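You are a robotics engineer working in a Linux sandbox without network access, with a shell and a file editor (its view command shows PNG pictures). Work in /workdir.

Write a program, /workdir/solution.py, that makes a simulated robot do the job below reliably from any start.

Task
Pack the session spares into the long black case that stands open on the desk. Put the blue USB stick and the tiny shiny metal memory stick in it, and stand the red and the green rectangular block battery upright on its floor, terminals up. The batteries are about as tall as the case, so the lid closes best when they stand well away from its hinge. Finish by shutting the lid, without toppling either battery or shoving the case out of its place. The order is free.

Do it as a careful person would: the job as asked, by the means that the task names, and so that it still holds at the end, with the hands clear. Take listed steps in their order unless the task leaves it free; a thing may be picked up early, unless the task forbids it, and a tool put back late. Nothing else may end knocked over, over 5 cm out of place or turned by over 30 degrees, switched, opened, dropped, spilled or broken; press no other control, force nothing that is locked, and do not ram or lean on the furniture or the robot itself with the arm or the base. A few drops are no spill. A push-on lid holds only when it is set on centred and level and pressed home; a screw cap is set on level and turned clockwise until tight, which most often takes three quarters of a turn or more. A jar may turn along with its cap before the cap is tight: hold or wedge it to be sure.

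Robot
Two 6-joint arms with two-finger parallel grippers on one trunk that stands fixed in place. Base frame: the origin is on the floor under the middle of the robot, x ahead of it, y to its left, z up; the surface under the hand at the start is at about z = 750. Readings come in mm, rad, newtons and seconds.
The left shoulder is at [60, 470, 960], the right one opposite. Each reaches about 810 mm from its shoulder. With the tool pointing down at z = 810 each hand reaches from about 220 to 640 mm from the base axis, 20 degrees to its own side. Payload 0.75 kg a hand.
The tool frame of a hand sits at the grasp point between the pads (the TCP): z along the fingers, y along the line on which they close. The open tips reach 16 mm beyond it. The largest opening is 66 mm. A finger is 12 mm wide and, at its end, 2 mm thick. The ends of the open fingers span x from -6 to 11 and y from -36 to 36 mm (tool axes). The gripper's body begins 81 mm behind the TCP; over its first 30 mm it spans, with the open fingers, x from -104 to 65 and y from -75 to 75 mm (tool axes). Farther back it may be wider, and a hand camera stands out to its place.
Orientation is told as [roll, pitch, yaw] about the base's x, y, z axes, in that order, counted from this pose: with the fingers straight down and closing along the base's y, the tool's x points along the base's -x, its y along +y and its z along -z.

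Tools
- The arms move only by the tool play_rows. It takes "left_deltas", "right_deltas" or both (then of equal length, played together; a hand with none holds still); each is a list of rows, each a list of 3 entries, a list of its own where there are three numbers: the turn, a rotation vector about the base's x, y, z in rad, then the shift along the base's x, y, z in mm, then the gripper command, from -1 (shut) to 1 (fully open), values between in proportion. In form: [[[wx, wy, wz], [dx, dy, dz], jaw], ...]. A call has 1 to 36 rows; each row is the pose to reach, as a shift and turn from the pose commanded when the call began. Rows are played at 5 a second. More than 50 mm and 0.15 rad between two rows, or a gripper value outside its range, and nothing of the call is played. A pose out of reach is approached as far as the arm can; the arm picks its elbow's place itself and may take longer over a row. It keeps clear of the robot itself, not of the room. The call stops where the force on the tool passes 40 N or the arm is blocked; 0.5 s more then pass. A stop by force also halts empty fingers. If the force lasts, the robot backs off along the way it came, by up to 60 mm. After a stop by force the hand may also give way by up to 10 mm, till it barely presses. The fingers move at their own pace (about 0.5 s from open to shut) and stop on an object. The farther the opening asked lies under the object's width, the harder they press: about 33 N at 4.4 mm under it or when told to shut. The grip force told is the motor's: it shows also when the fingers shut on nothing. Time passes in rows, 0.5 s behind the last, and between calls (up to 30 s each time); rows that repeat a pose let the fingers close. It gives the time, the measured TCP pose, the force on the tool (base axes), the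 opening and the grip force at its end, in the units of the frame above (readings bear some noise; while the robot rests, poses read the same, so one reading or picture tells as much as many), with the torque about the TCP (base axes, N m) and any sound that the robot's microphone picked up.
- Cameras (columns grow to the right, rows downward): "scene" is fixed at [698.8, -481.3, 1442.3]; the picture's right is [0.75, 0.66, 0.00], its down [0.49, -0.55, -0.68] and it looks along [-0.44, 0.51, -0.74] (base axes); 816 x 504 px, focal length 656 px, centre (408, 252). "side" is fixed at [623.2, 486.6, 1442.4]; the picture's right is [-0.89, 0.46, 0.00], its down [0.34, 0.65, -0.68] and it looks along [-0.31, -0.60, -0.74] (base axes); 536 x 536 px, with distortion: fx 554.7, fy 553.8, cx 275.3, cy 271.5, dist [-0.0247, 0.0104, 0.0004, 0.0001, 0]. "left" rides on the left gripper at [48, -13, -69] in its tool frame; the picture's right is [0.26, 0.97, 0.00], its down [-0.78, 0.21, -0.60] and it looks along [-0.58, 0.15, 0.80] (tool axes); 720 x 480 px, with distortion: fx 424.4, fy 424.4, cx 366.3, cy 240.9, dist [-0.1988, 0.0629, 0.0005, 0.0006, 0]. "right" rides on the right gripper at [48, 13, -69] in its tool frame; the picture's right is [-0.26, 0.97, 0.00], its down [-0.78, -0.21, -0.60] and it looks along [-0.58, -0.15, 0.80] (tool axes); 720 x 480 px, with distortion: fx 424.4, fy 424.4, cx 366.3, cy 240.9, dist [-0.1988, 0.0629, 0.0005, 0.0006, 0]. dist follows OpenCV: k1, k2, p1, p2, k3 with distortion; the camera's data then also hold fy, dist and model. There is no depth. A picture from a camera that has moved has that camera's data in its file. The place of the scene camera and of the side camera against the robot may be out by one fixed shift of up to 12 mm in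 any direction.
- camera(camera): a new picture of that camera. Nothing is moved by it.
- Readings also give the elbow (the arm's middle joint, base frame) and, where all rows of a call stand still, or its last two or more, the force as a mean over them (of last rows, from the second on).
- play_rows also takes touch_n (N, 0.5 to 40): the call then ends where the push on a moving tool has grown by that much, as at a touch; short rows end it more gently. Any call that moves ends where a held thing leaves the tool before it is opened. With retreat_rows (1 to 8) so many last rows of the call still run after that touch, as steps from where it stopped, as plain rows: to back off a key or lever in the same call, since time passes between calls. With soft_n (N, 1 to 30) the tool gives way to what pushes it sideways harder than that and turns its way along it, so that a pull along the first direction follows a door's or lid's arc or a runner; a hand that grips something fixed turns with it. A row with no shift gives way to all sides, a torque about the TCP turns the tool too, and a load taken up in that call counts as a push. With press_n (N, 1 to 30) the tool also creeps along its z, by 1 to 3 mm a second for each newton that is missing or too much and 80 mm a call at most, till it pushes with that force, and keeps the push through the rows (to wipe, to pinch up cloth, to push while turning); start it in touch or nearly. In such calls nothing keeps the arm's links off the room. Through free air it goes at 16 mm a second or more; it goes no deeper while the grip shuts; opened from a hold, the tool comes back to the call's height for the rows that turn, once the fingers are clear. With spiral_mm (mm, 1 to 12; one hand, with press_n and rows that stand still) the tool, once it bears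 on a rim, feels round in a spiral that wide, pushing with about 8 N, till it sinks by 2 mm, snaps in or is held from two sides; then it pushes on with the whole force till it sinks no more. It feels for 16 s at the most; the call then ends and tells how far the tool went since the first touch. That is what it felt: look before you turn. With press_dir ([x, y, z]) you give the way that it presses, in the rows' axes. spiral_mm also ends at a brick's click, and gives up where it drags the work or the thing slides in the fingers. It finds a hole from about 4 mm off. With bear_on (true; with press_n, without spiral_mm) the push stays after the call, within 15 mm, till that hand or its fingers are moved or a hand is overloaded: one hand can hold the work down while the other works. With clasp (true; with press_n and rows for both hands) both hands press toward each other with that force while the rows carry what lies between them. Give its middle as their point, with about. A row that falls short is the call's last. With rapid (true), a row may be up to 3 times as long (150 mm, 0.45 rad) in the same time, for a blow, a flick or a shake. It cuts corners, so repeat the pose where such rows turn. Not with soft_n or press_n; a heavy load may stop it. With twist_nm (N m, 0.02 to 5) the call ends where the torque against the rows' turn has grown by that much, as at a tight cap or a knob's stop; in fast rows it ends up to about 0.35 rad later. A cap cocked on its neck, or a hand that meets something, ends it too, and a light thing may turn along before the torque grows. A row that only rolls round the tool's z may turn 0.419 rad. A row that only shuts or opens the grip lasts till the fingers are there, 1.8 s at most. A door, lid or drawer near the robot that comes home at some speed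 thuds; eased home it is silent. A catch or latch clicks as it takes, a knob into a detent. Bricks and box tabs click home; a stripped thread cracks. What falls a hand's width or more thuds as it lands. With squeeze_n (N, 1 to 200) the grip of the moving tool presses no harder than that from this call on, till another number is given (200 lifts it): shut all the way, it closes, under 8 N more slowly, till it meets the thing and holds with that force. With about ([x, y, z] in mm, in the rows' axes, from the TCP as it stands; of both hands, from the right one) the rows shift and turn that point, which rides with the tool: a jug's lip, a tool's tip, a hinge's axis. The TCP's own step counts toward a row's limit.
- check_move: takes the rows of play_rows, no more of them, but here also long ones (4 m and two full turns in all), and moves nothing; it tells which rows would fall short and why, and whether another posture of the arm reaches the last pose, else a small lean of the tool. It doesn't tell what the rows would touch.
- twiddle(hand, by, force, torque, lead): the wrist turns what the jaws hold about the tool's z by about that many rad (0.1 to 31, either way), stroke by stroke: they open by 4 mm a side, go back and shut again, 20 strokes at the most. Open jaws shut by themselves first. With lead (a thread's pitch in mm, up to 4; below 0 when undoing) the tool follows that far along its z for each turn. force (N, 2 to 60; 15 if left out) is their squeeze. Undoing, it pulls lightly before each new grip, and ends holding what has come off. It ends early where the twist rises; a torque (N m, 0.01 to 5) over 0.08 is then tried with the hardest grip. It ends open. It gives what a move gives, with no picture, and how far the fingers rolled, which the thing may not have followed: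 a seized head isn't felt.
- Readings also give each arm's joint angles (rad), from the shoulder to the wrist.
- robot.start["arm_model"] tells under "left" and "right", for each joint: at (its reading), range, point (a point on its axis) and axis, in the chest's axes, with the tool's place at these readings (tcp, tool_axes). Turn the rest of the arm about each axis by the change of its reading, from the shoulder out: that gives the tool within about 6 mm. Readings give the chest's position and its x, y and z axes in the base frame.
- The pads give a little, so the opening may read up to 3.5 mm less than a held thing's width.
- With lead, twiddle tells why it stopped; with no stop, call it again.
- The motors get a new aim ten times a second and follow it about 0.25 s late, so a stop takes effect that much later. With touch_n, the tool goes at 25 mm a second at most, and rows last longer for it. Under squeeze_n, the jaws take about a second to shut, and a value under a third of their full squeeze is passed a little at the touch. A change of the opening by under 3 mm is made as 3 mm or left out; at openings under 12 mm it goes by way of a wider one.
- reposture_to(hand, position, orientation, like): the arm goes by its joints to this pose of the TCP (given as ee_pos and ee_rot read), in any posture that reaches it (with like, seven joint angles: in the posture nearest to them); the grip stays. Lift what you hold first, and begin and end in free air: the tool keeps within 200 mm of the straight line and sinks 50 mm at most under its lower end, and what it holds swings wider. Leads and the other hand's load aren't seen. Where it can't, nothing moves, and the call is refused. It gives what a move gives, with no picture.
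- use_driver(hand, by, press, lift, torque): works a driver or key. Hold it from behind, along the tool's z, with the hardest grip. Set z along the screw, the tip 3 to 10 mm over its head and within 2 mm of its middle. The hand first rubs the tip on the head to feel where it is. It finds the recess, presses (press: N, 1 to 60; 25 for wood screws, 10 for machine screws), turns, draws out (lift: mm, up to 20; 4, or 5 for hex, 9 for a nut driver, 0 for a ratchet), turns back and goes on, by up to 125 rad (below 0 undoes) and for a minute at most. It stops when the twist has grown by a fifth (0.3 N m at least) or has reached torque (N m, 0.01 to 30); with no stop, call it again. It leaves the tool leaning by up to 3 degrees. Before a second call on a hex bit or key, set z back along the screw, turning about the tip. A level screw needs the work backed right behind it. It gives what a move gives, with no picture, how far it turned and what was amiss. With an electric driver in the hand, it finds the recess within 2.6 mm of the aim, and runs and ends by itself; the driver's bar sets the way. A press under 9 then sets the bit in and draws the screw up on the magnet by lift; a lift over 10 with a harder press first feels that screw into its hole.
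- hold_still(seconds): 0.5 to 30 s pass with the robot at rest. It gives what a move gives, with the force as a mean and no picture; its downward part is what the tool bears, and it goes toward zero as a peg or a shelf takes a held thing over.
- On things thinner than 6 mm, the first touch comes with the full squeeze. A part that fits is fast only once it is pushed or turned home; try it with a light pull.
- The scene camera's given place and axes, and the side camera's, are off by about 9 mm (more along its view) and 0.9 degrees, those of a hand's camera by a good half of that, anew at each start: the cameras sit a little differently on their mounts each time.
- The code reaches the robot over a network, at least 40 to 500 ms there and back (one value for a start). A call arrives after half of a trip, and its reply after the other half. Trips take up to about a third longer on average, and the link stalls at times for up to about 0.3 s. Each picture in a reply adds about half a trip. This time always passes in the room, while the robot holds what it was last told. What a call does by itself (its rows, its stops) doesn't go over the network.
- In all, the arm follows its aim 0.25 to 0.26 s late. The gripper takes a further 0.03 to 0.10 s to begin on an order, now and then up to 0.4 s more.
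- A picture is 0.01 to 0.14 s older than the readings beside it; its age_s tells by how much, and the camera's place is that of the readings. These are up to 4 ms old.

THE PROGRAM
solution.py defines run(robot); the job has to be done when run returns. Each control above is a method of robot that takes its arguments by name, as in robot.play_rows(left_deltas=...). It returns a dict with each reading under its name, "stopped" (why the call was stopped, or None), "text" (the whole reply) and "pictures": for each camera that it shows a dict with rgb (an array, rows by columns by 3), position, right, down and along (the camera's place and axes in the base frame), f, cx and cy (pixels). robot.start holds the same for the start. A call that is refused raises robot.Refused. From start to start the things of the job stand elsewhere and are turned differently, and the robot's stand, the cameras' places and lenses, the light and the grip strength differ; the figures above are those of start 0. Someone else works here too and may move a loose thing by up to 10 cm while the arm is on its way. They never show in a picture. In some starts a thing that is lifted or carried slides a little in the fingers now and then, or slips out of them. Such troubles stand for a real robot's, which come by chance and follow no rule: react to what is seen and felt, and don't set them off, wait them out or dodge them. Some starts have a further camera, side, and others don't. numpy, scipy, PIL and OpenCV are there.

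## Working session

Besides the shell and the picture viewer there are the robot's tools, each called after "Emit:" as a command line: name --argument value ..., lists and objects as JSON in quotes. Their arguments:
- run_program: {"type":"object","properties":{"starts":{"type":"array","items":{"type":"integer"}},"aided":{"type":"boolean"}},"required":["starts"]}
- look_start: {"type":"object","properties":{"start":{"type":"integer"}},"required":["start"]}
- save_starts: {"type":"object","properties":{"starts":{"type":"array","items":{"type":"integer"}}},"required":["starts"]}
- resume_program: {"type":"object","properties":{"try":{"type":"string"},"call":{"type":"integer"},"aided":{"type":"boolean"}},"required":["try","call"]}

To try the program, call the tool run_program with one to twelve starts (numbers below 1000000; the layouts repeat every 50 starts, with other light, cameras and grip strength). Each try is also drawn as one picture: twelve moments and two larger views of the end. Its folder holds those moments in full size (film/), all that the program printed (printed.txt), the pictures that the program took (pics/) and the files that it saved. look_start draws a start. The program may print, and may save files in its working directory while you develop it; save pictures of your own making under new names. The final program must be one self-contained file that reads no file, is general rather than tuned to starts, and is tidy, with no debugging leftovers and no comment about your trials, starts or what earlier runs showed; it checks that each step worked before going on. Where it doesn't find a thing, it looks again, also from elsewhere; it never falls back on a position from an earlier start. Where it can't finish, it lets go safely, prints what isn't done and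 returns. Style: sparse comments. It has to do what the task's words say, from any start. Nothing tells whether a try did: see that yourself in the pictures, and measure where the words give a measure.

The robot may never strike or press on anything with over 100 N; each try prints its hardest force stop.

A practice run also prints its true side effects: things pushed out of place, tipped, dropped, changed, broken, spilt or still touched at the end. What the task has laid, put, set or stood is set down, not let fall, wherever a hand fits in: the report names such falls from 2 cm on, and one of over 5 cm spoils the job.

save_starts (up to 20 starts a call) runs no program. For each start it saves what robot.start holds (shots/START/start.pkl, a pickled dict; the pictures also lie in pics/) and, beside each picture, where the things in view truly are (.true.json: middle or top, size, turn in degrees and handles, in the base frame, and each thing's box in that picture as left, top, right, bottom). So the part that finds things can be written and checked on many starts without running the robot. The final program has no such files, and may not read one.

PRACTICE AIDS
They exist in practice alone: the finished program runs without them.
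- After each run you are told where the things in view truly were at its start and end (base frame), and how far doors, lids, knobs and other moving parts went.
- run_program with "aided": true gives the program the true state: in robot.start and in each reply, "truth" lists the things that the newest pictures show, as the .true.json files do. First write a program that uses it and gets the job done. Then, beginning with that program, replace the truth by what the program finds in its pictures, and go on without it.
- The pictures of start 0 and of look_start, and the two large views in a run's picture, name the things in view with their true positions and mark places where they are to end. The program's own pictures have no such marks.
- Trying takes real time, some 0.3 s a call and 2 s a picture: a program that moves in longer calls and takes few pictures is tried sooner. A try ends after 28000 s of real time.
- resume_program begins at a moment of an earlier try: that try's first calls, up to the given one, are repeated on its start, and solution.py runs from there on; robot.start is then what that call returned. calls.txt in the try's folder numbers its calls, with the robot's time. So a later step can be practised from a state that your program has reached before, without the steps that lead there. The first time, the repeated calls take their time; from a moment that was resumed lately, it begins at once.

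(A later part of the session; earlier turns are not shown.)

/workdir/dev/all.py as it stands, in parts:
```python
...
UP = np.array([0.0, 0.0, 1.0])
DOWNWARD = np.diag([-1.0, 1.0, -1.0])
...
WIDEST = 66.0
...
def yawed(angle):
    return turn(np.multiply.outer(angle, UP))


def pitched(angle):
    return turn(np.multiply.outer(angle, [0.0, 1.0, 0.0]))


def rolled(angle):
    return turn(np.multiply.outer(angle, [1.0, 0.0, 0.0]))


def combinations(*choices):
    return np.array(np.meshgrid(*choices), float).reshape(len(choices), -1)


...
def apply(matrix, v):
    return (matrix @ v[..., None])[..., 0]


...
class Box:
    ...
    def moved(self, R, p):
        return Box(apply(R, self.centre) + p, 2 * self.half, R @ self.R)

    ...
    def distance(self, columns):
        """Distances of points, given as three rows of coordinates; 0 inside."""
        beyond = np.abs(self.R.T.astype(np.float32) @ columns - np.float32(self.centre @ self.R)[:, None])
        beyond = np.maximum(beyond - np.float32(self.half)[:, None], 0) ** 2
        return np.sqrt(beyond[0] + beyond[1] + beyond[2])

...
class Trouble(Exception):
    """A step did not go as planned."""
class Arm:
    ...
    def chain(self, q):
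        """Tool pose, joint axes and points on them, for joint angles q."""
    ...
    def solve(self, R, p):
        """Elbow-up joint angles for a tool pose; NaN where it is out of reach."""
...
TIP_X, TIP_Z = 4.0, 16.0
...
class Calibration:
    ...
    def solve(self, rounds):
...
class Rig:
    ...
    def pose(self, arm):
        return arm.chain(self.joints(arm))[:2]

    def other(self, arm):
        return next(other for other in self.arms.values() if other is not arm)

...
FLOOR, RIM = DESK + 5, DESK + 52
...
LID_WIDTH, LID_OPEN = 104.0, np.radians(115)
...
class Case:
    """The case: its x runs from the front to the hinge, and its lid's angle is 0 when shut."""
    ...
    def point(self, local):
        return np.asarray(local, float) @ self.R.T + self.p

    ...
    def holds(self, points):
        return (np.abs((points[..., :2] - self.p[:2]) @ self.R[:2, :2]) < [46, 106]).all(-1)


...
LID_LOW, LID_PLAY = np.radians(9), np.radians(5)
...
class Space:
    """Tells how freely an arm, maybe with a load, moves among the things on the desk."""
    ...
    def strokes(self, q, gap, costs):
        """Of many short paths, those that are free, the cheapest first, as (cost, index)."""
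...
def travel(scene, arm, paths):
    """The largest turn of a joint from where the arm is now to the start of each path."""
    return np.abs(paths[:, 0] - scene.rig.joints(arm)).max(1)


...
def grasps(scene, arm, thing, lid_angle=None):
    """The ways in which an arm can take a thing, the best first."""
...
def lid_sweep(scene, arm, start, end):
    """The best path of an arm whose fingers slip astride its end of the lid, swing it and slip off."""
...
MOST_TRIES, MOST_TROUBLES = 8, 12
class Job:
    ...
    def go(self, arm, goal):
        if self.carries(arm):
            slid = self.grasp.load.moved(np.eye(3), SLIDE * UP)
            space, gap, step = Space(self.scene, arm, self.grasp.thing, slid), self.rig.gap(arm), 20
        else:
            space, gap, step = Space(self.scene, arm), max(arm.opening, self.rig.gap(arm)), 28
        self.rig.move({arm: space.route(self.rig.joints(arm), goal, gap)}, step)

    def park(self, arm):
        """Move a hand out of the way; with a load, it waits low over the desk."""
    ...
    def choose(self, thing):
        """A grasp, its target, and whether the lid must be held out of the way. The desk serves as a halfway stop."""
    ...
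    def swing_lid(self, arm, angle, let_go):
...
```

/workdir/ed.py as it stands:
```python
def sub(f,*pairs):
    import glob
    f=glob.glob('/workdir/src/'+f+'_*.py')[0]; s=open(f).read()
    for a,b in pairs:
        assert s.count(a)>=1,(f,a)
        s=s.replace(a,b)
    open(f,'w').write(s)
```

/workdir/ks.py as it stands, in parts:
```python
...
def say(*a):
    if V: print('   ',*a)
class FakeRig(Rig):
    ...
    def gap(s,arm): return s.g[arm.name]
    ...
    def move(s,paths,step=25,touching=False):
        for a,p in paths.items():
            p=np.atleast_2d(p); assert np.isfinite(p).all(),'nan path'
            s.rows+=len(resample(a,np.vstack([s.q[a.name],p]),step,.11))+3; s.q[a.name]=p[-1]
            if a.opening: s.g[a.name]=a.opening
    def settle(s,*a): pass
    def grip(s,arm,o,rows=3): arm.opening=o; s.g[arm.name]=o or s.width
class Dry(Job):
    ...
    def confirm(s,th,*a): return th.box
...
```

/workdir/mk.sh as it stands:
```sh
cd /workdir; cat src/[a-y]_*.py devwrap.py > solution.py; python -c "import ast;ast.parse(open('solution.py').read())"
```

View /workdir/dev/m.png

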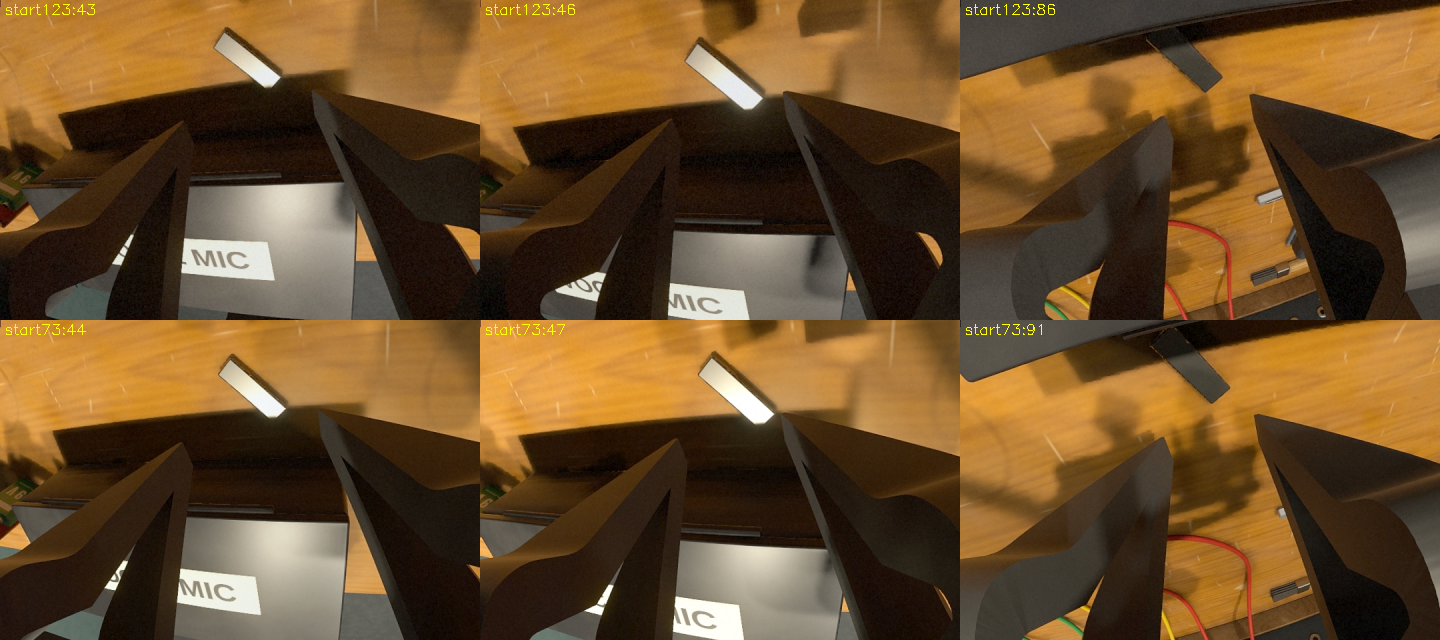

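```bash
cd /workdir && export OMP_NUM_THREADS=1; for f in runs/01[6-9]*/out.txt runs/02*/out.txt; do awk -v f=$(echo $f | cut -d/ -f2) '/at grasp/{a=$(NF-1)} / gap /{ if($NF=="12.00" && (a>1.5 || $(NF-1)<8)) print f, "cost",a,"gap",$(NF-1)}' $f; done | sort -k3 -n | tr '\n' ';'; echo; (python ks.py plain 0:20 > dev/o0.txt 2>&1 &  python ks.py plain 20:40 > dev/o1.txt 2>&1; wait); cat dev/o0.txt dev/o1.txt | grep -E "[mU][rl](L|.!|  [2-9])" | cut -c1-150
```

```text
024_start73 cost 1.54 gap 16.70;020_start38 cost 2.12 gap 11.10;016_start14 cost 3.17 gap 10.80;016_start2 cost 3.69 gap 0.00;016_start14 cost 4.04 gap 11.00;018_start2 cost 4.17 gap 11.00;021_start52 cost 4.29 gap 10.90;017_start2 cost 4.34 gap 10.80;016_start2 cost 4.81 gap 0.00;016_start2 cost 5.93 gap 0.00;016_start2 cost 6.15 gap 0.00;016_start23 cost 6.52 gap 0.00;024_start123 cost 7.84 gap 0.00;024_start73 cost 7.91 gap 0.00;024_start123 cost 8.64 gap 0.00;024_start73 cost 8.64 gap 0.00;024_start73 cost 8.70 gap 0.00;
 2  |Ur  0.0 t 6 h 2  -0,-50|mrL 4.1 t31 h 3  -0,-10|rl  1.2 t15 h18 -10, 30|gl  4.5 t36 h30  -6, 70 193s 18s
12  |Ur  0.1 t 6 h 1  -0,-50|mr  2.1 t30 h 2   6,-10|rl  0.4 t18 h18 -10, 40|gl  0.4 t12 h18 -10, 80 155s 18s
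13  |Ur  0.0 t 6 h 1  -0,-50|mrL 2.3 t30 h 2   6,-20|rl  0.2 t12 h18 -14, 30|gl  0.2 t 0 h18 -10, 80 178s 16s
18  |mr  0.5 t30 h 2   6,-60|UrL 2.3 t36 h 6   0,-40|rl  0.2 t12 h18 -14, 30|gl  0.3 t 6 h18 -10, 80 182s 28s
23  |Ur  0.0 t 6 h 1  -0,-50|mrL 7.7 t13 h 3  -0,-10|rl  1.4 t20 h19  -6, 30|gl  1.0 t18 h19 -18, 70 181s 10s
27  |Ur  0.0 t 6 h 2  -0,-50|mrL 1.1 t24 h 2   6,-20|rl  0.3 t18 h19 -10, 30|gl  2.8 t30 h29 -14, 70 180s 20s
30  |Ur  0.0 t 6 h 1  -0,-50|mrL 1.7 t 8 h 1  -0,-10|rl  0.4 t24 h19  -6, 40|glL 2.8 t12 h18  -6, 80 204s 25s
31  |mr  0.2 t18 h 1  -6,-60|Ur  2.2 t24 h 3  -0,-30|rl  0.2 t 0 h18 -18, 20|gl  2.5 t 6 h28 -22, 70 142s 11s
```

```bash
cd /workdir && cat runs/01[6-9]*/out.txt runs/02*/out.txt | awk '/ gap /{printf "%s:%.0f\n",$NF,$(NF-1)}' | sort | uniq -c | tr '\n' ';'; python - <<'E'
from ed import sub
sub('d',('''        self.case = Case(guess)
''','''        before, self.case = self.case, Case(guess)
        for thing in self.things:
            if thing.packed:
                thing.box = thing.box.moved(before.R.T, -before.p @ before.R).moved(self.case.R, self.case.p)
'''),('''        found = [(0, None)]
        for view in views:
            if view.t[2] > FLOOR + 220:''','''        found, others = [(0, None)], [other.box for other in self.things if other.box and other is not thing]
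        for view in views:
            if view.t[2] > FLOOR + 220:'''),('''                centre = points.reshape(-1, 3)[score.argmax()] - thing.size[2] / 2 * UP
''','''                points = points.reshape(-1, 3)
                score = score.ravel() * np.all([box.distance(points.T) > 4 for box in others], axis=0)
                centre = points[score.argmax()] - thing.size[2] / 2 * UP
'''))
sub('e',('''def desk_spots(''','''def drag(scene, arm, thing, lid_angle):
    """The best path on which shut fingertips come down on a stick, draw it out past the case's end and lift off."""
    x, yaw, tilt, roll = combinations([0, 20], np.r_[0:360:15], np.r_[-50:51:10], np.r_[-30:31:15])
    R = yawed(np.radians(yaw)) @ rolled(np.radians(roll)) @ pitched(np.radians(tilt)) @ DOWNWARD
    top = thing.box.centre + thing.box.half[2] * UP
    local = scene.case.local(top)
    y = arm.side * max(180, arm.side * local[1] + 50)
    spots = np.linspace(top, scene.case.point(np.c_[x + min(local[0], 110), y + 0 * x, top[2] + 0 * x]), 12, axis=1)
    spots = spots[:, np.r_[0, 0, 0, :12, 11, 11]] + np.outer(np.r_[45, 25, 10, [0] * 12, 15, 30], UP)
    touch = np.c_[TIP_X - 4 * np.sign(R[:, 2, 0]), -2 * np.sign(R[:, 2, 1]), TIP_Z + 0 * x]
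    q = arm.solve(R[:, None], spots - apply(R, touch)[:, None])
    costs = (tilt / 45) ** 2 + (roll / 30) ** 2 + x / 100 + abs(y - local[1]) / 100 + 0.15 * travel(scene, arm, q)
    for cost, i in Space(scene, arm, thing, None, lid_angle).strokes(q, 0, costs):
        return cost, q[i]


def desk_spots('''))
sub('f',('''    def pick(self, grasp, target):''','''    def drag_out(self, thing):
        """Bring a stick that can't be pinched well where it lies to the open desk."""
        rig, scene = self.rig, self.scene
        ways = list(product(self.arms, (None, LID_LOW)))
        if any(grasp.cost < AWKWARD for arm, lid in ways for grasp in islice(grasps(scene, arm, thing, lid), 1)):
            return
        options = [(found[0] + 2 * bool(lid), arm, lid) for arm, lid in ways if (found := drag(scene, arm, thing, lid))]
        say("drag", [(o[0], o[1].name, o[2]) for o in options])
        if not options:
            return
        _, arm, lower = min(options, key=lambda option: option[0])
        if lower:
            self.swing_lid(rig.other(arm), LID_LOW, False)
        for within in (15, 4):
            if not (found := drag(scene, arm, thing, None)):
                raise Trouble(f"{thing.name} is out of reach")
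            path = found[1]
            self.go(arm, path[0])
            thing.box = self.confirm(thing, arm, within)
        rig.grip(arm, 1, 2)
        rig.move({arm: path[1:3]}, 8)
        rig.settle(arm, path[2])
        R, p = arm.chain(path[3:-2])[:2]
        pressing = arm.solve(R, p - 5 * UP)
        rig.move({arm: pressing[0]}, 4, True)
        say("pressed", rig.pose(arm)[1] - p[0], rig.reading[arm.name + "_contact_force"], R[0, :, 2])
        rig.move({arm: pressing}, 5, True)
        say("dragged", rig.pose(arm)[1] - p[-1], rig.reading[arm.name + "_contact_force"])
        rig.move({arm: path[-2:]}, 8)
        thing.box = thing.box.moved(np.eye(3), p[-1] - p[0])
        rig.grip(arm, WIDEST, 1)
        thing.box = self.confirm(thing, arm, 25)
        if lower:
            self.swing_lid(rig.other(arm), LID_OPEN, True)
            self.park(rig.other(arm))

    def pick(self, grasp, target):'''),('''        grasp, target, lower = self.choose(thing)
''','''        if not thing.standing and not self.scene.case.holds(thing.box.centre):
            self.drag_out(thing)
        grasp, target, lower = self.choose(thing)
'''),('''MOST_TRIES, MOST_TROUBLES = 8, 12
''','''MOST_TRIES, MOST_TROUBLES = 8, 12
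AWKWARD = 3.5
'''),('''        sweep = lid_sweep(scene, arm, scene.case.angle + LID_PLAY * bool(self.lid_holder), angle + LID_PLAY)
''','''        start, end = (a + LID_PLAY * (a == LID_LOW) for a in (scene.case.angle, angle))
        sweep = lid_sweep(scene, arm, start, end)
'''),('''        if not -4.5 < rig.gap(arm) - grasp.width < 8:''','''        if not -4.5 < rig.gap(arm) - grasp.width < 0.25 * grasp.width:'''))
E
export OMP_NUM_THREADS=1; (python ks.py plain 23,2 v | grep -E "drag|choose the mem|^ ?[0-9]" | cut -c1-250 > dev/o0.txt 2>&1 &  python ks.py moved 2,23,13,12,38 v | grep -E "drag|^ ?[0-9]" | cut -c1-250 > dev/o1.txt 2>&1; wait); cat dev/o0.txt dev/o1.txt
```

```text
     10 12.00:0;     36 12.00:11;      1 12.00:17;     74 18.00:16;     48 18.00:17;      1 18.00:28;      2 26.00:25;      7 26.00:26;      1 26.00:27;      2 40.00:39;   drag [(np.float64(5.458609876446852), 'right', np.float64(0.15707963267948966))]
   dragged [-0.  0. -5.] 0
   choose the memory stick True 1.0 [(np.float64(3.6369052169284286), np.float64(0.6458851316588847), 'right', False)]
23  |Ur  0.0 t 6 h 1  -0,-50|mr  0.2 t12 h 1   6,-10|rl  1.4 t20 h19  -6, 30|gl  1.0 t18 h19 -18, 70 207s 18s
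   drag [(np.float64(3.82270596102284), 'right', np.float64(0.15707963267948966))]
   dragged [-0.  0. -5.] 0
   choose the memory stick True 1.0 [(np.float64(2.6966535389593833), np.float64(0.5028343065047164), 'right', False)]
 2  |Ur  0.0 t 6 h 2  -0,-50|mr  0.1 t12 h 1   6,-10|rl  1.2 t15 h18 -10, 30|gl  4.5 t36 h30  -6, 70 213s 19s
   drag []
   drag [(np.float64(8.016826835074928), 'right', np.float64(0.15707963267948966))]
   dragged [ 0. -0. -5.] 0
 2 28,230 90,88 -12,-283 82,18 |Ur  0.0 t 6 h 2  -0,-50 <the memory stick is out of reach>|mr  0.1 t12 h 1   6,-10|rl  0.4 t18 h19 -10, 30|glL 6.4 t15 h28 -18, 70 244s 17s
   drag []
   drag []
23 -25,145 58,212 -64,-382 109,-7 |Ur  0.0 t 6 h 2  -0,-50 <the memory stick is out of reach> <the memory stick is out of reach>|rl  1.9 t20 h19 -10, 30|gl  1.4 t24 h19  -6, 70 <Not done: the memory stick is not packed.> 120s 11s
   drag [(np.float64(5.176137796581489), 'right', np.float64(0.15707963267948966))]
   dragged [-0.  0. -5.] 0
13 53,150 102,186 41,-198 79,-80 |Ur  0.1 t 6 h 1  -0,-50|mr  0.1 t12 h 1   6,-10|rl  2.2 t12 h18 -14, 30|gl  0.3 t 6 h18 -10, 80 195s 16s
12 -18,327 61,243 22,-343 162,-117 |Ur  0.0 t 6 h 1  -0,-50|mr  4.5 t42 h 4  -0,-30|rl  0.8 t18 h18 -10, 40|gl  0.2 t12 h18 -10, 80 145s 19s
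   drag [(np.float64(5.549973264017526), 'right', np.float64(0.15707963267948966))]
   dragged [-0.  0. -5.] 0
38 -30,243 105,125 46,-285 149,-92 |Ur  0.0 t 0 h 1  -0,-60|mr  1.1 t36 h 3   6,-30|rl  0.3 t12 h18 -14, 30|glL 3.3 t24 h29 -18, 70 222s 24s
```

```bash
cd /workdir && python - <<'E'
from ed import sub
sub('e',('np.r_[-50:51:10], np.r_[-30:31:15])','np.r_[-60:61:10], np.r_[-30:31:10])'),
('''    x, yaw, tilt, roll = combinations([0, 20], np.r_[0:360:15]''','''    x, yaw, tilt, roll = combinations([0, 25], np.r_[0:360:15]'''))
sub('f',('''        options = [(found[0] + 2 * bool(lid), arm, lid) for arm, lid in ways if (found := drag(scene, arm, thing, lid))]
        say("drag", [(o[0], o[1].name, o[2]) for o in options])
        if not options:
            return
        _, arm, lower = min(options, key=lambda option: option[0])
''','''        for scene.caution in (1.0, 0.4):
            options = [(way[0] + 2 * bool(lid), arm, lid) for arm, lid in ways if (way := drag(scene, arm, thing, lid))]
            say("drag", [(o[0], o[1].name, o[2]) for o in options])
            if options:
                break
        else:
            return
        _, arm, lower = min(options, key=lambda option: option[0])
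'''))
E
export OMP_NUM_THREADS=1; python ks.py moved 2,23 v | grep -E "drag|^ ?[0-9]" | cut -c1-250; sh mk.sh
```

```text
   drag [(np.float64(8.174616504547805), 'right', np.float64(0.15707963267948966))]
   dragged [-0.  0. -5.] 0
 2 28,230 90,88 -12,-283 82,18 |Ur  0.0 t 6 h 2  -0,-50|mr  0.1 t12 h 1   6,-10|rl  0.4 t18 h19 -10, 30|glL 6.4 t15 h28 -18, 70 237s 16s
   drag []
   drag []
   drag []
   drag []
23 -25,145 58,212 -64,-382 109,-7 |Ur  0.0 t 6 h 2  -0,-50 <the memory stick is out of reach> <the memory stick is out of reach>|rl  1.9 t20 h19 -10, 30|gl  1.4 t24 h19  -6, 70 <Not done: the memory stick is not packed.> 120s 13s
```

Emit:
run_program --starts '[123,73,102]' --aided true

```text
start 123: the program ran to its end; ended at 367 s after 159 calls; force stops 0; side effects: none; picture: runs/025_start123/film.png
truly, at the start (base frame, mm): usb stick middle [468.0, -355.0, 754.0], turned 80.0 degrees; microphone case inside top [480.0, -50.0, 755.0], turned -90.0 degrees; memory stick middle [573.0, -109.0, 752.0], turned -138.0 degrees; block battery middle [482.0, 173.0, 774.0], turned -151.0 degrees; block battery middle [507.0, 129.0, 774.0], turned 59.0 degrees; microphone case lid middle [555.0, -50.0, 848.0], turned to 115.0 degrees (shut 0.0, open 115.0); microphone case middle [480.0, -50.0, 776.0], turned -90.0 degrees; percussion shaker middle [715.0, 135.0, 805.0], turned -90.0 degrees
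truly, at the end (base frame, mm): microphone case lid middle [480.0, -54.0, 806.0], turned to 1.2 degrees (shut 0.0, open 115.0); microfibre cloth middle [570.0, -599.0, 753.0], its own corners [[405.0, -430.0, 753.0], [403.0, -753.0, 754.0], [726.0, -761.0, 753.0], [728.0, -438.0, 755.0]], 100% lying open; microphone case middle [482.0, -54.0, 776.0], turned -90.0 degrees
truly, parts that move: microphone case lid turns from 0 (shut) to 115 (open) degrees: 115 at the start, 1.1 to 115 on the way, 1.2 at the end
Starting over: the memory stick is not where it was

start 73: the program ran to its end; ended at 378 s after 165 calls; force stops 0; side effects: none; picture: runs/025_start73/film.png
truly, at the start (base frame, mm): usb stick middle [468.0, -355.0, 754.0], turned 80.0 degrees; microphone case inside top [480.0, -50.0, 755.0], turned -90.0 degrees; memory stick middle [573.0, -109.0, 752.0], turned -138.0 degrees; block battery middle [482.0, 173.0, 774.0], turned -150.0 degrees; block battery middle [507.0, 129.0, 774.0], turned 59.0 degrees; microphone case lid middle [555.0, -50.0, 848.0], turned to 115.0 degrees (shut 0.0, open 115.0); microphone case middle [480.0, -50.0, 776.0], turned -90.0 degrees; percussion shaker middle [715.0, 135.0, 805.0], turned -90.0 degrees; touch stylus middle [690.0, 0.0, 754.0], turned -85.0 degrees
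truly, at the end (base frame, mm): microphone case lid middle [479.0, -49.0, 806.0], turned to 1.2 degrees (shut 0.0, open 115.0); microfibre cloth middle [571.0, -599.0, 753.0], its own corners [[405.0, -429.0, 753.0], [403.0, -753.0, 754.0], [726.0, -761.0, 753.0], [728.0, -438.0, 755.0]], 100% lying open; microphone case middle [481.0, -49.0, 776.0], turned -90.0 degrees
truly, parts that move: microphone case lid turns from 0 (shut) to 115 (open) degrees: 115 at the start, 1.2 to 115 on the way, 1.2 at the end; lead test button slides from 0 (shut) to 2 (open) mm: -0 at the start, -0 to -0 on the way, -0 at the end
Starting over: the USB stick is not where it was

start 102: the program ran to its end; ended at 423 s after 178 calls; force stops 0; side effects: none; picture: runs/025_start102/film.png
truly, at the start (base frame, mm): usb stick middle [403.0, -369.0, 754.0], turned 1.0 degrees; microphone case inside top [430.0, -50.0, 755.0], turned -90.0 degrees; memory stick middle [525.0, -114.0, 752.0], turned -121.0 degrees; block battery middle [463.0, 119.0, 774.0], turned 111.0 degrees; block battery middle [590.0, 90.0, 774.0], turned 30.0 degrees; microphone case lid middle [505.0, -50.0, 848.0], turned to 115.0 degrees (shut 0.0, open 115.0); microphone case middle [430.0, -50.0, 776.0], turned -90.0 degrees; percussion shaker middle [665.0, 135.0, 805.0], turned -90.0 degrees; touch stylus middle [640.0, -1.0, 754.0], turned -85.0 degrees; cassette middle [655.0, 240.0, 755.0], turned -96.0 degrees
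truly, at the end (base frame, mm): microphone case lid middle [432.0, -53.0, 806.0], turned to 1.3 degrees (shut 0.0, open 115.0); microfibre cloth middle [520.0, -599.0, 753.0], its own corners [[355.0, -430.0, 753.0], [353.0, -753.0, 754.0], [676.0, -761.0, 753.0], [678.0, -438.0, 755.0]], 100% lying open; microphone case middle [434.0, -53.0, 776.0], turned -91.0 degrees; cassette middle [670.0, 370.0, 755.0], turned -86.0 degrees; mug middle [675.0, 520.0, 797.0], turned 50.0 degrees; cassette middle [655.0, 240.0, 755.0], turned -96.0 degrees
truly, parts that move: microphone case lid turns from 0 (shut) to 115 (open) degrees: 115 at the start, 1.1 to 115 on the way, 1.3 at the end; tape stop key slides from 0 (shut) to 4 (open) mm: -0 at the start, -0 to -0 on the way, -0 at the end
Starting over: the memory stick is not where it was
Starting over: the green battery is not where it was
```

```bash
cd /workdir && for s in 123 73 102; do echo == $s; awk '/ drag /{f=1} f{print} /choose the (red|green)/{if(f) exit}' runs/025_start$s/out.txt | grep -v "T usb" | cut -c1-130 | head -32; done
```

```text
== 123
 36  79s drag ((5.28 right 0.16))
 40  87s watch 0.00 13877
 42  97s      T (microphone case lid 30.50)
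 43 101s      T (microphone case lid 6.50)
 44 105s      T (microphone case lid 5.60)
 45 105s confirm the memory stick 0.61 0.50
 47 106s confirm the memory stick 0.62 0.50
 48 108s      T (microphone case lid 5.50)
 53 114s pressed [2.9 0.2 1.3] (-22.10 -8.80 7.30) [-0.   0.6 -0.8]
 54 122s      T memor [ 100. -136.  752.] -139.00 0 true-est 
 54 122s dragged [ 1.4  1.4 -4.3] (21.80 5.90 -9.50)
 57 125s confirm the memory stick 0.01 5.22
 57 125s TROUBLE the memory stick is not where it was
 59 137s      T (microphone case lid 86.20)
 59 137s      T (481.00 -53.00 776.00 -90.00)
 60 140s      T (microphone case lid 111.20)
 61 143s      T (microphone case lid 112.60)
 79 169s shows []
 79 169s watch 0.00 13917
 79 169s case [477.7 -52.8  -0.2 113.5] 23.54
 79 169s find the red battery ((0.84 [477.8 175.2 774. ]) (0.22 [714.8 136.2 763. ]))
 79 169s find the green battery ((0.72 [502.5 130.5 774. ]) (0.72 [502.5 130.8 774. ]))
 79 169s find the memory stick ((0.82 [ 576.  -187.8  752.5]) (0.81 [ 576.  -187.5  752.5]))
 79 169s choose the memory stick True 1.00 ((5.44 2.57 right False) (5.87 0.99 right True))
 81 191s confirm the memory stick 0.91 0.25
 84 198s confirm the memory stick 0.93 0.00
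 92 208s at grasp [0.4 1.7 1.7] 2.25 34.48
 93 213s      T memor [ 100. -133.  753.] -114.00 4 true-est 
 93 213s gap 10.80 12.00
 94 216s      T memor [  88. -166.  805.] -114.00 5 true-est [-0.7  2.9  0.5]
 95 224s      T memor [  6. -88. 870.] 98.00 47 true-est [-0.6 -1.5 -3.6]
 96 229s      T memor [ 10.  -9. 845.] -164.00 16 true-est [ 3.6  0.6 -2.6]
== 73
 62 124s drag ((5.38 right 0.16))
 65 131s watch 0.07 13016
 67 141s      T (microphone case lid 31.90)
 68 145s      T (microphone case lid 8.40)
 69 148s      T (microphone case lid 7.50)
 69 148s      T (480.00 -46.00 776.00 -90.00)
 70 148s confirm the memory stick 0.59 1.90
 71 150s      T (microphone case lid 7.20)
 72 150s confirm the memory stick 0.64 0.25
 75 156s      T memor [ 95. -62. 752.] -138.00 0 true-est 
 75 156s pressed [1.8 1.6 1.6] (-20.90 -9.80 10.50) [-0.   0.6 -0.8]
 76 163s      T memor [ 102. -168.  752.] -138.00 0 true-est 
 76 163s dragged [0.5 6.  0.5] (19.60 7.10 -2.70)
 77 165s      T memor [ 100. -173.  752.] -138.00 0 true-est 
 79 167s confirm the memory stick 0.91 11.80
 81 178s      T (microphone case lid 87.80)
 81 178s      T (481.00 -47.00 776.00 -90.00)
 82 182s      T (microphone case lid 112.30)
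 83 184s      T (microphone case lid 114.80)
 84 191s choose the memory stick True 1.00 ((3.72 0.72 right False))
 86 201s confirm the memory stick 0.76 1.50
 89 208s confirm the memory stick 0.90 0.00
 93 214s at grasp [0.7 2.2 1.1] 0.26 30.82
 94 216s      T memor [ 102. -175.  752.] -127.00 0 true-est 
 94 216s gap 10.80 12.00
 95 219s      T memor [  91. -187.  808.] -127.00 1 true-est [ 2.7 -0.5 -0.7]
 96 227s      T memor [ 34. -95. 865.] 68.00 11 true-est [ 1.7 -0.8 -1.9]
 97 232s      T memor [ 11.  -7. 845.] -180.00 1 true-est [ 1.7 -1.2 -2.2]
 98 233s      T memor [  6. -13. 831.] -180.00 1 true-est [ 2.8 -1.6 -1.4]
 99 234s      T memor [  6. -14. 830.] 180.00 1 true-est [ 2.4 -2.3 -2.5]
100 235s      T memor [  9. -12. 833.] -180.00 1 true-est [ 2.5 -2.3 -2.1]
102 235s watch 0.00 11821
== 102
 38  85s drag ((3.89 right 0.16))
 42  92s watch 0.00 14585
 44 103s      T (microphone case lid 36.10)
 45 107s      T (microphone case lid 8.70)
 46 111s      T (microphone case lid 7.70)
 47 111s confirm the memory stick 0.67 1.25
 48 112s      T (microphone case lid 7.40)
 49 112s confirm the memory stick 0.66 0.00
 50 114s      T (microphone case lid 7.00)
 51 116s      T (microphone case lid 6.70)
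 52 117s      T (microphone case lid 6.60)
 53 119s      T memor [ 96. -63. 752.] -121.00 0 true-est 
 53 119s      T (microphone case lid 6.30)
 53 119s pressed [-0.5  2.2 -0.5] (-15.90 -10.00 8.10) [-0.   0.5 -0.9]
 54 127s      T memor [ 104. -151.  752.] -122.00 0 true-est 
 54 127s      T (microphone case lid 5.40)
 54 127s dragged [-0.   2.4 -4.8] (17.50 7.10 -8.60)
 55 128s      T (microphone case lid 5.30)
 56 131s      T (microphone case lid 5.10)
 57 131s confirm the memory stick 0.93 30.74
 57 131s TROUBLE the memory stick is not where it was
 58 134s      T (microphone case lid 4.90)
 59 142s      T (microphone case lid 71.10)
 59 142s      T (433.00 -54.00 776.00 -91.00)
 60 146s      T (microphone case lid 103.70)
 61 149s      T (microphone case lid 105.20)
 62 155s      T (680.00 640.00 960.00 -90.00)
 79 175s shows []
 79 175s watch 0.17 14582
 79 175s case [435.7 -49.8  -0.5 105.2] 16.27
 79 175s find the red battery ((0.86 [462.8 123.2 774. ]) (0.27 [465.2 113.2 759. ]))
 79 175s find the green battery ((0.74 [590.2  95.5 774. ]) (0.38 [598.2  83.2 759. ]))
```

```bash
cd /workdir; ls; wc -l src/*; cat src/f_job.py
```

```text
ba0.py
chk.py
dev
devlib.py
devwrap.py
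ds.py
ds2.py
ds3.py
ds4.py
ds5.py
dv.py
e1.py
e2.py
e3.py
e4.py
e5.py
ed.py
exp_base.py
exp_rig.py
fin.sh
final_v1.py
fing.py
fit0.py
ks.py
lag.py
lg.py
mk.sh
mlog.py
mont.py
pics
pp.py
pv.py
runs
shots
solution.py
src
src_bak21
start0
t1.py
t10.py
t11.py
t12.py
t13.py
t14.py
t15.py
t16.py
t17.py
t18.py
t19.py
t2.py
t20.py
t21.py
t22.py
t23.py
t24.py
t25.py
t26.py
t27.py
t28.py
t3.py
t4.py
t5.py
t6.py
t7.py
t8.py
t9.py
tab.py
x1.py
  195 src/a_geom.py
  360 src/b_view.py
  141 src/c_rig.py
  351 src/d_scene.py
  270 src/e_plan.py
  371 src/f_job.py
 1688 total


MOST_TRIES, MOST_TROUBLES = 8, 12
AWKWARD = 3.5


class Job:
    """The steps of the job, each with its checks, and the way back in after one went wrong."""

    def __init__(self, robot):
        self.rig = Rig(robot)
        self.scene = Scene(self.rig)
        self.arms = list(self.rig.arms.values())
        self.grasp = self.lid_holder = None
        self.shut = False

    def carries(self, arm):
        return bool(self.grasp) and self.grasp.arm is arm

    def go(self, arm, goal):
        if self.carries(arm):
            slid = self.grasp.load.moved(np.eye(3), SLIDE * UP)
            space, gap, step = Space(self.scene, arm, self.grasp.thing, slid), self.rig.gap(arm), 20
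        else:
            space, gap, step = Space(self.scene, arm), max(arm.opening, self.rig.gap(arm)), 28
        self.rig.move({arm: space.route(self.rig.joints(arm), goal, gap)}, step)

    def park(self, arm):
        """Move a hand out of the way; with a load, it waits low over the desk."""
        goal = self.rig.rest(arm)
        if self.carries(arm):
            landing = set_down(self.scene, self.grasp, *desk_spots(self.scene, arm, self.grasp.posture))
            goal = landing[1][0] if landing else goal
        if np.abs(self.rig.joints(arm) - goal).max() > 0.15:
            self.go(arm, goal)

    def look(self, *names):
        views = [self.rig.look(name) for name in names]
        for view in views:
            self.scene.mask_robot(view)
            self.scene.mask_case(view)
        return views

    def look_at(self, points, side=UP):
        views = []
        for point in points:
            found = vantage(self.scene, point, side)
            if found:
                arm, q = found
                self.park(self.rig.other(arm))
                self.go(arm, q)
                if arm.opening < WIDEST:
                    self.rig.grip(arm, WIDEST, 1)
                views += self.look(arm.name)
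        return views

    def explore(self):
        """Find the case, the things and the clutter anew; what isn't seen well is looked for from nearer by."""
        scene, views = self.scene, self.rig.survey()
        scene.caution = 1.0
        for view in views:
            scene.mask_robot(view)
        if scene.lid_handled and scene.lid_down(views):
            scene.case = scene.case.opened(0)
            raise Trouble("the lid has fallen shut")
        scene.find_case(views)
        for view in views:
            scene.mask_case(view)
        loose = [thing for thing in scene.things if not thing.packed]
        for thing in loose:
            thing.box = scene.search(thing, views)
        scene.map_clutter(views)
        for spots in ([[-10, 45], [-10, -45]], [[110, 70], [110, -70], [-55, 130], [-55, -130]],
                      [[0, 330], [170, 330], [0, -330], [170, -330]]):
            missing = [thing for thing in loose if not thing.box and thing.tries < MOST_TRIES]
            if missing:
                views += self.look_at(scene.case.point(np.insert(spots, 2, FLOOR + 5, 1)))
            for thing in missing:
                thing.box = scene.search(thing, views)
        for thing in loose:
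            if thing.box and (thing.toppled() or scene.case.holds(thing.box.centre)):
                views += self.look_at([thing.box.centre])
                thing.box = scene.search(thing, views)
        lead = sum((2 * thing.standing - 1) * scene.case.local(thing.box.centre)[1] for thing in loose if thing.box)
        scene.battery_side = scene.battery_side or (1 if lead >= 0 else -1)

    def find_terminals(self, thing):
        """Look at both ends of a battery, and turn its block so that its z points to the terminals."""
        ends, scores = [thing.box, thing.box.flipped()], []
        for box in ends:
            views = self.look_at([box.centre + box.R[:, 2] * box.half[2]], unit(box.R[:, 2] + 1.1 * UP))
            scores.append(self.scene.terminals(thing, box, views, 0.15))
        say("ends", scores)
        thing.box = ends[np.argmax(scores)]

    def check_case(self):
        if self.scene.case_moved(self.look(*self.rig.fixed)):
            raise Trouble("the case is not where it was")

    def confirm(self, thing, arm, within):
        """A thing's block as the hand's camera sees it; a faint sight only tells that it is still there."""
        quality, box = self.scene.refit(thing, self.look(arm.name))
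        shift = np.linalg.norm(box.centre - thing.box.centre) if box else np.inf
        say("confirm", thing.name, quality, shift)
        if quality > SURE and shift < within:
            return box
        if quality <= SURE and (quality > 0.45 * SURE and shift < 7 or thing.tries > 2):
            return thing.box
        raise Trouble(f"{thing.name} is not where it was")

    def plan(self, thing, arm, target, lid_angle=None):
        """The cheapest grasp by which an arm brings a thing to a target, as (cost, grasp); None if there is none."""
        best = None
        for grasp in islice(grasps(self.scene, arm, thing, lid_angle), 40):
            if best and grasp.cost + 1 > best[0]:
                break
            landing = set_down(self.scene, grasp, *target)
            if landing and (not best or grasp.cost + landing[0] < best[0]):
                best = grasp.cost + landing[0], grasp
        return best

    def choose(self, thing):
        """A grasp, its target, and whether the lid must be held out of the way. The desk serves as a halfway stop."""
        scene = self.scene
        for posture, scene.caution in product([None] + thing.postures, (1.0, 0.4)):
            options = []
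            for arm in self.arms:
                target = berths(scene, thing) if posture is None else desk_spots(scene, arm, posture)
                plan = self.plan(thing, arm, target)
                options += [(*plan, target, False)] if plan else []
                if (not plan or plan[1].cost > 2.5) and not scene.case.holds(thing.box.centre):
                    plan = self.plan(thing, arm, target, LID_LOW)
                    options += [(plan[0] + 2, plan[1], target, True)] if plan else []
            say("choose", thing.name, posture is None, scene.caution, [(o[0], o[1].cost, o[1].arm.name, o[3]) for o in options])
            if options:
                return min(options, key=lambda option: option[0])[1:]
        thing.tries += 3
        raise Trouble(f"{thing.name} is out of reach")

    def swing_lid(self, arm, angle, let_go):
        rig, scene = self.rig, self.scene
        self.park(rig.other(arm))
        start, end = (a + LID_PLAY * (a == LID_LOW) for a in (scene.case.angle, angle))
        sweep = lid_sweep(scene, arm, start, end)
        if not sweep:
            raise Trouble("the lid is out of reach")
        path = sweep[1]
        if not self.lid_holder:
            arm.opening = ASTRIDE
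            self.go(arm, path[0])
            rig.settle(arm, path[0], 1.5)
            self.check_case()
            rig.move({arm: path[1:4]}, 10)
        self.lid_holder, scene.lid_handled = arm, True
        rig.move({arm: path[4:-3]}, 8)
        scene.case = scene.case.opened(angle)
        if let_go:
            rig.move({arm: path[-3:]}, 5)
            self.lid_holder = None

    def drag_out(self, thing):
        """Bring a stick that can't be pinched well where it lies to the open desk."""
        rig, scene = self.rig, self.scene
        ways = list(product(self.arms, (None, LID_LOW)))
        if any(grasp.cost < AWKWARD for arm, lid in ways for grasp in islice(grasps(scene, arm, thing, lid), 1)):
            return
        for scene.caution in (1.0, 0.4):
            options = [(way[0] + 2 * bool(lid), arm, lid) for arm, lid in ways if (way := drag(scene, arm, thing, lid))]
            say("drag", [(o[0], o[1].name, o[2]) for o in options])
            if options:
                break
        else:
            return
        _, arm, lower = min(options, key=lambda option: option[0])
        if lower:
            self.swing_lid(rig.other(arm), LID_LOW, False)
        for within in (15, 4):
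            if not (found := drag(scene, arm, thing, None)):
                raise Trouble(f"{thing.name} is out of reach")
            path = found[1]
            self.go(arm, path[0])
            thing.box = self.confirm(thing, arm, within)
        rig.grip(arm, 1, 2)
        rig.move({arm: path[1:3]}, 8)
        rig.settle(arm, path[2])
        R, p = arm.chain(path[3:-2])[:2]
        pressing = arm.solve(R, p - 5 * UP)
        rig.move({arm: pressing[0]}, 4, True)
        say("pressed", rig.pose(arm)[1] - p[0], rig.reading[arm.name + "_contact_force"], R[0, :, 2])
        rig.move({arm: pressing}, 5, True)
        say("dragged", rig.pose(arm)[1] - p[-1], rig.reading[arm.name + "_contact_force"])
        rig.move({arm: path[-2:]}, 8)
        thing.box = thing.box.moved(np.eye(3), p[-1] - p[0])
        rig.grip(arm, WIDEST, 1)
        thing.box = self.confirm(thing, arm, 25)
        if lower:
            self.swing_lid(rig.other(arm), LID_OPEN, True)
            self.park(rig.other(arm))

    def pick(self, grasp, target):
        rig, arm, thing = self.rig, grasp.arm, grasp.thing
        arm.opening = max(grasp.opening, 45)
        self.go(arm, grasp.path[0])
        thing.box = self.confirm(thing, arm, 15)
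        for self.scene.caution in (self.scene.caution, 0.3):
            if plan := self.plan(thing, arm, target):
                break
        else:
            raise Trouble(f"{thing.name} is out of reach")
        grasp = plan[1]
        arm.opening = grasp.opening
        self.go(arm, grasp.path[0])
        rig.move({arm: grasp.path[1:3]}, 10)
        self.confirm(thing, arm, 4)
        R, p = arm.chain(grasp.path[-1])[:2]
        above = arm.solve(R, p + (0 if thing.standing else 6) * UP)
        rig.move({arm: np.vstack([grasp.path[3:-1], above])}, 8)
        rig.settle(arm, above, 1.5)
        for depth in () if thing.standing else range(4):
            rig.move({arm: arm.solve(R, p - depth * UP)}, 5, True)
            if rig.push(arm) > 8:
                break
        say("at grasp", rig.pose(arm)[1] - arm.chain(grasp.path[-1])[1], grasp.cost, grasp.opening)
        rig.grip(arm, 0, 5)
        say("gap", rig.gap(arm), grasp.width)
        if not -4.5 < rig.gap(arm) - grasp.width < 0.25 * grasp.width:
            raise Trouble(f"{thing.name} was missed")
        grasp.load = grasp.load.moved(np.eye(3), (p - rig.pose(arm)[1]) @ R * [1, 0, 1])
        self.grasp, thing.box = grasp, None
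        rig.move({arm: grasp.path[::-1]}, 10)

    def put(self, target):
        rig, scene, grasp = self.rig, self.scene, self.grasp
        arm, thing = grasp.arm, grasp.thing
        self.park(rig.other(arm))
        landing = set_down(scene, grasp, *target)
        if not landing:
            raise Trouble(f"there is no room for {thing.name}")
        path = landing[1]
        R, p = arm.chain(path[-1])[:2]
        box = thing.settled(grasp.load.moved(R, p), target[0][0, 2])
        self.go(arm, path[0])
        rig.settle(arm, path[0], 1.5)
        if scene.case.holds(box.centre):
            self.check_case()
        rig.move({arm: np.vstack([path[1:-1], arm.solve(R, p - UP)])}, 8, True)
        # the joints may stick short of the floor, and a thing that has slid in the fingers touches down early
        if 2.5 < rig.pose(arm)[1][2] - p[2] < 10:
            rig.move({arm: arm.solve(R, p - 6 * UP)}, 8, True)
        short = rig.pose(arm)[1][2] - p[2]
        say("down", rig.pose(arm)[1] - p, rig.reading[arm.name + "_contact_force"], landing[0], rig.gap(arm))
        if rig.gap(arm) < EMPTY:
            raise Trouble(f"{thing.name} has slipped out")
        if short > SLIDE + 8:
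            raise Trouble(f"{thing.name} came down on something")
        if short > 10:
            rig.move({arm: arm.solve(R, p + (short - 4) * UP)}, 8, True)
        rig.grip(arm, max(grasp.width, rig.gap(arm)) + LOOSE, 4)
        self.grasp, thing.box, thing.packed = None, box, scene.case.holds(box.centre)
        say("put", scene.case.local(box.centre))
        rig.move({arm: path[-2::-1]}, 10)
        self.park(arm)

    def pack(self, thing):
        thing.doubtful |= thing.toppled()
        if thing.doubtful:
            self.find_terminals(thing)
        for arm in self.arms:
            self.park(arm)
        if not thing.standing and not self.scene.case.holds(thing.box.centre):
            self.drag_out(thing)
        grasp, target, lower = self.choose(thing)
        helper = self.rig.other(grasp.arm)
        if lower:
            self.swing_lid(helper, LID_LOW, False)
        self.pick(grasp, target)
        if lower:
            self.swing_lid(helper, LID_OPEN, True)
        self.put(target)
        self.scene.caution = 1.0

    def inspect(self):
        """Check that the batteries stand in the case with their terminals up."""
        for thing in self.scene.things:
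            if thing.packed and thing.standing:
                top = thing.box.centre + 10 * UP
                sides = (self.look_at([top], unit(UP + [-0.2, lean, 0])) for lean in (0, 0.7, -0.7))
                thing.packed = any(self.scene.terminals(thing, thing.box, views, 0) > SURE for views in sides)
                if not thing.packed:
                    thing.doubtful = True
                    raise Trouble(f"{thing.name} does not stand where it was put")

    def shut_lid(self):
        """Lower the lid, feel with a light touch that it is down, and see that it has not stayed up."""
        rig, scene = self.rig, self.scene
        for arm in self.arms:
            self.park(arm)
        sweeps = {arm: lid_sweep(scene, arm, scene.case.angle, LID_LOW + LID_PLAY) for arm in self.arms}
        arm = min(sweeps, key=lambda arm: sweeps[arm][0] if sweeps[arm] else np.inf)
        self.swing_lid(arm, LID_LOW, True)
        scene.case = scene.case.opened(0)
        R, p = rig.pose(arm)
        tip = lowest(R, tips(ASTRIDE))
        spot = np.r_[p[:2], RIM + 3 - tip] + scene.case.R @ [0, -55 * arm.side, 0]
        rig.move({arm: arm.solve(R, np.array([[*p[:2], spot[2] + 22], spot + 22 * UP, spot]))}, 8, True)
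        ajar = rig.pose(arm)[1][2] + tip - (RIM + 6)
        say("ajar", ajar, rig.reading[arm.name + "_contact_force"])
        rig.move({arm: arm.solve(R, spot + 35 * UP)}, 10)
        self.park(arm)
        if not scene.lid_down(self.look(*HANDS, *rig.fixed)):
            scene.case = scene.case.opened(LID_OPEN)
            raise Trouble("the lid has stayed up")
        self.shut = ajar < 8

    def back_off(self):
        """Take the hands out from wherever a step broke off, leave the lid open and set down what is held."""
        rig = self.rig
        if self.grasp and rig.gap(self.grasp.arm) < EMPTY:
            self.grasp = None
        for arm in self.arms:
            if arm.opening == 0 and not self.carries(arm):
                rig.grip(arm, min(rig.gap(arm) + 12, WIDEST), 2)
            R, p = rig.pose(arm)
            hemmed_in = Space(self.scene, arm).room(rig.joints(arm), rig.gap(arm)) < 15
            if arm is not self.lid_holder and (self.carries(arm) or hemmed_in):
                path = straight(arm, R, p, -50 * R[:, 2])[::-1]
                rig.move({arm: path[np.isfinite(path).all(1)]}, 10)
        if self.lid_holder:
            self.swing_lid(self.lid_holder, LID_OPEN, True)
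        if self.grasp:
            self.put(desk_spots(self.scene, self.grasp.arm, self.grasp.posture))
        for arm in self.arms:
            self.park(arm)
            arm.opening = WIDEST

    def pack_all(self):
        """Sticks go in first, then the batteries; of each pair the one that is nearer to a shoulder."""
        def turn_of_thing(thing):
            return thing.standing, min(np.linalg.norm(thing.box.centre - arm.shoulder) for arm in self.arms)

        while waiting := [thing for thing in self.scene.things if not thing.packed and thing.tries < MOST_TRIES]:
            if not any(thing.box for thing in waiting):
                waiting[0].tries += 4
                raise Trouble(f"{waiting[0].name} was not found")
            thing = min((thing for thing in waiting if thing.box), key=turn_of_thing)
            thing.tries += 1
            self.pack(thing)

    def work(self):
        for troubles in range(MOST_TROUBLES + 1):
            try:
                if troubles and self.scene.case:
                    self.back_off()
                if troubles < MOST_TROUBLES and not (self.scene.case and self.scene.case.angle == 0):
                    self.explore()
                    self.pack_all()
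                    self.inspect()
                    self.shut_lid()
                break
            except (Trouble, ValueError) as trouble:
                print(f"Starting over: {trouble}")
                say("TROUBLE", trouble)
        for thing in self.scene.things:
            if not thing.packed:
                print(f"Not done: {thing.name} is not packed.")
        if not self.shut:
            print("Not done: the lid is not shut.")


def run(robot):
    Job(robot).work()
```

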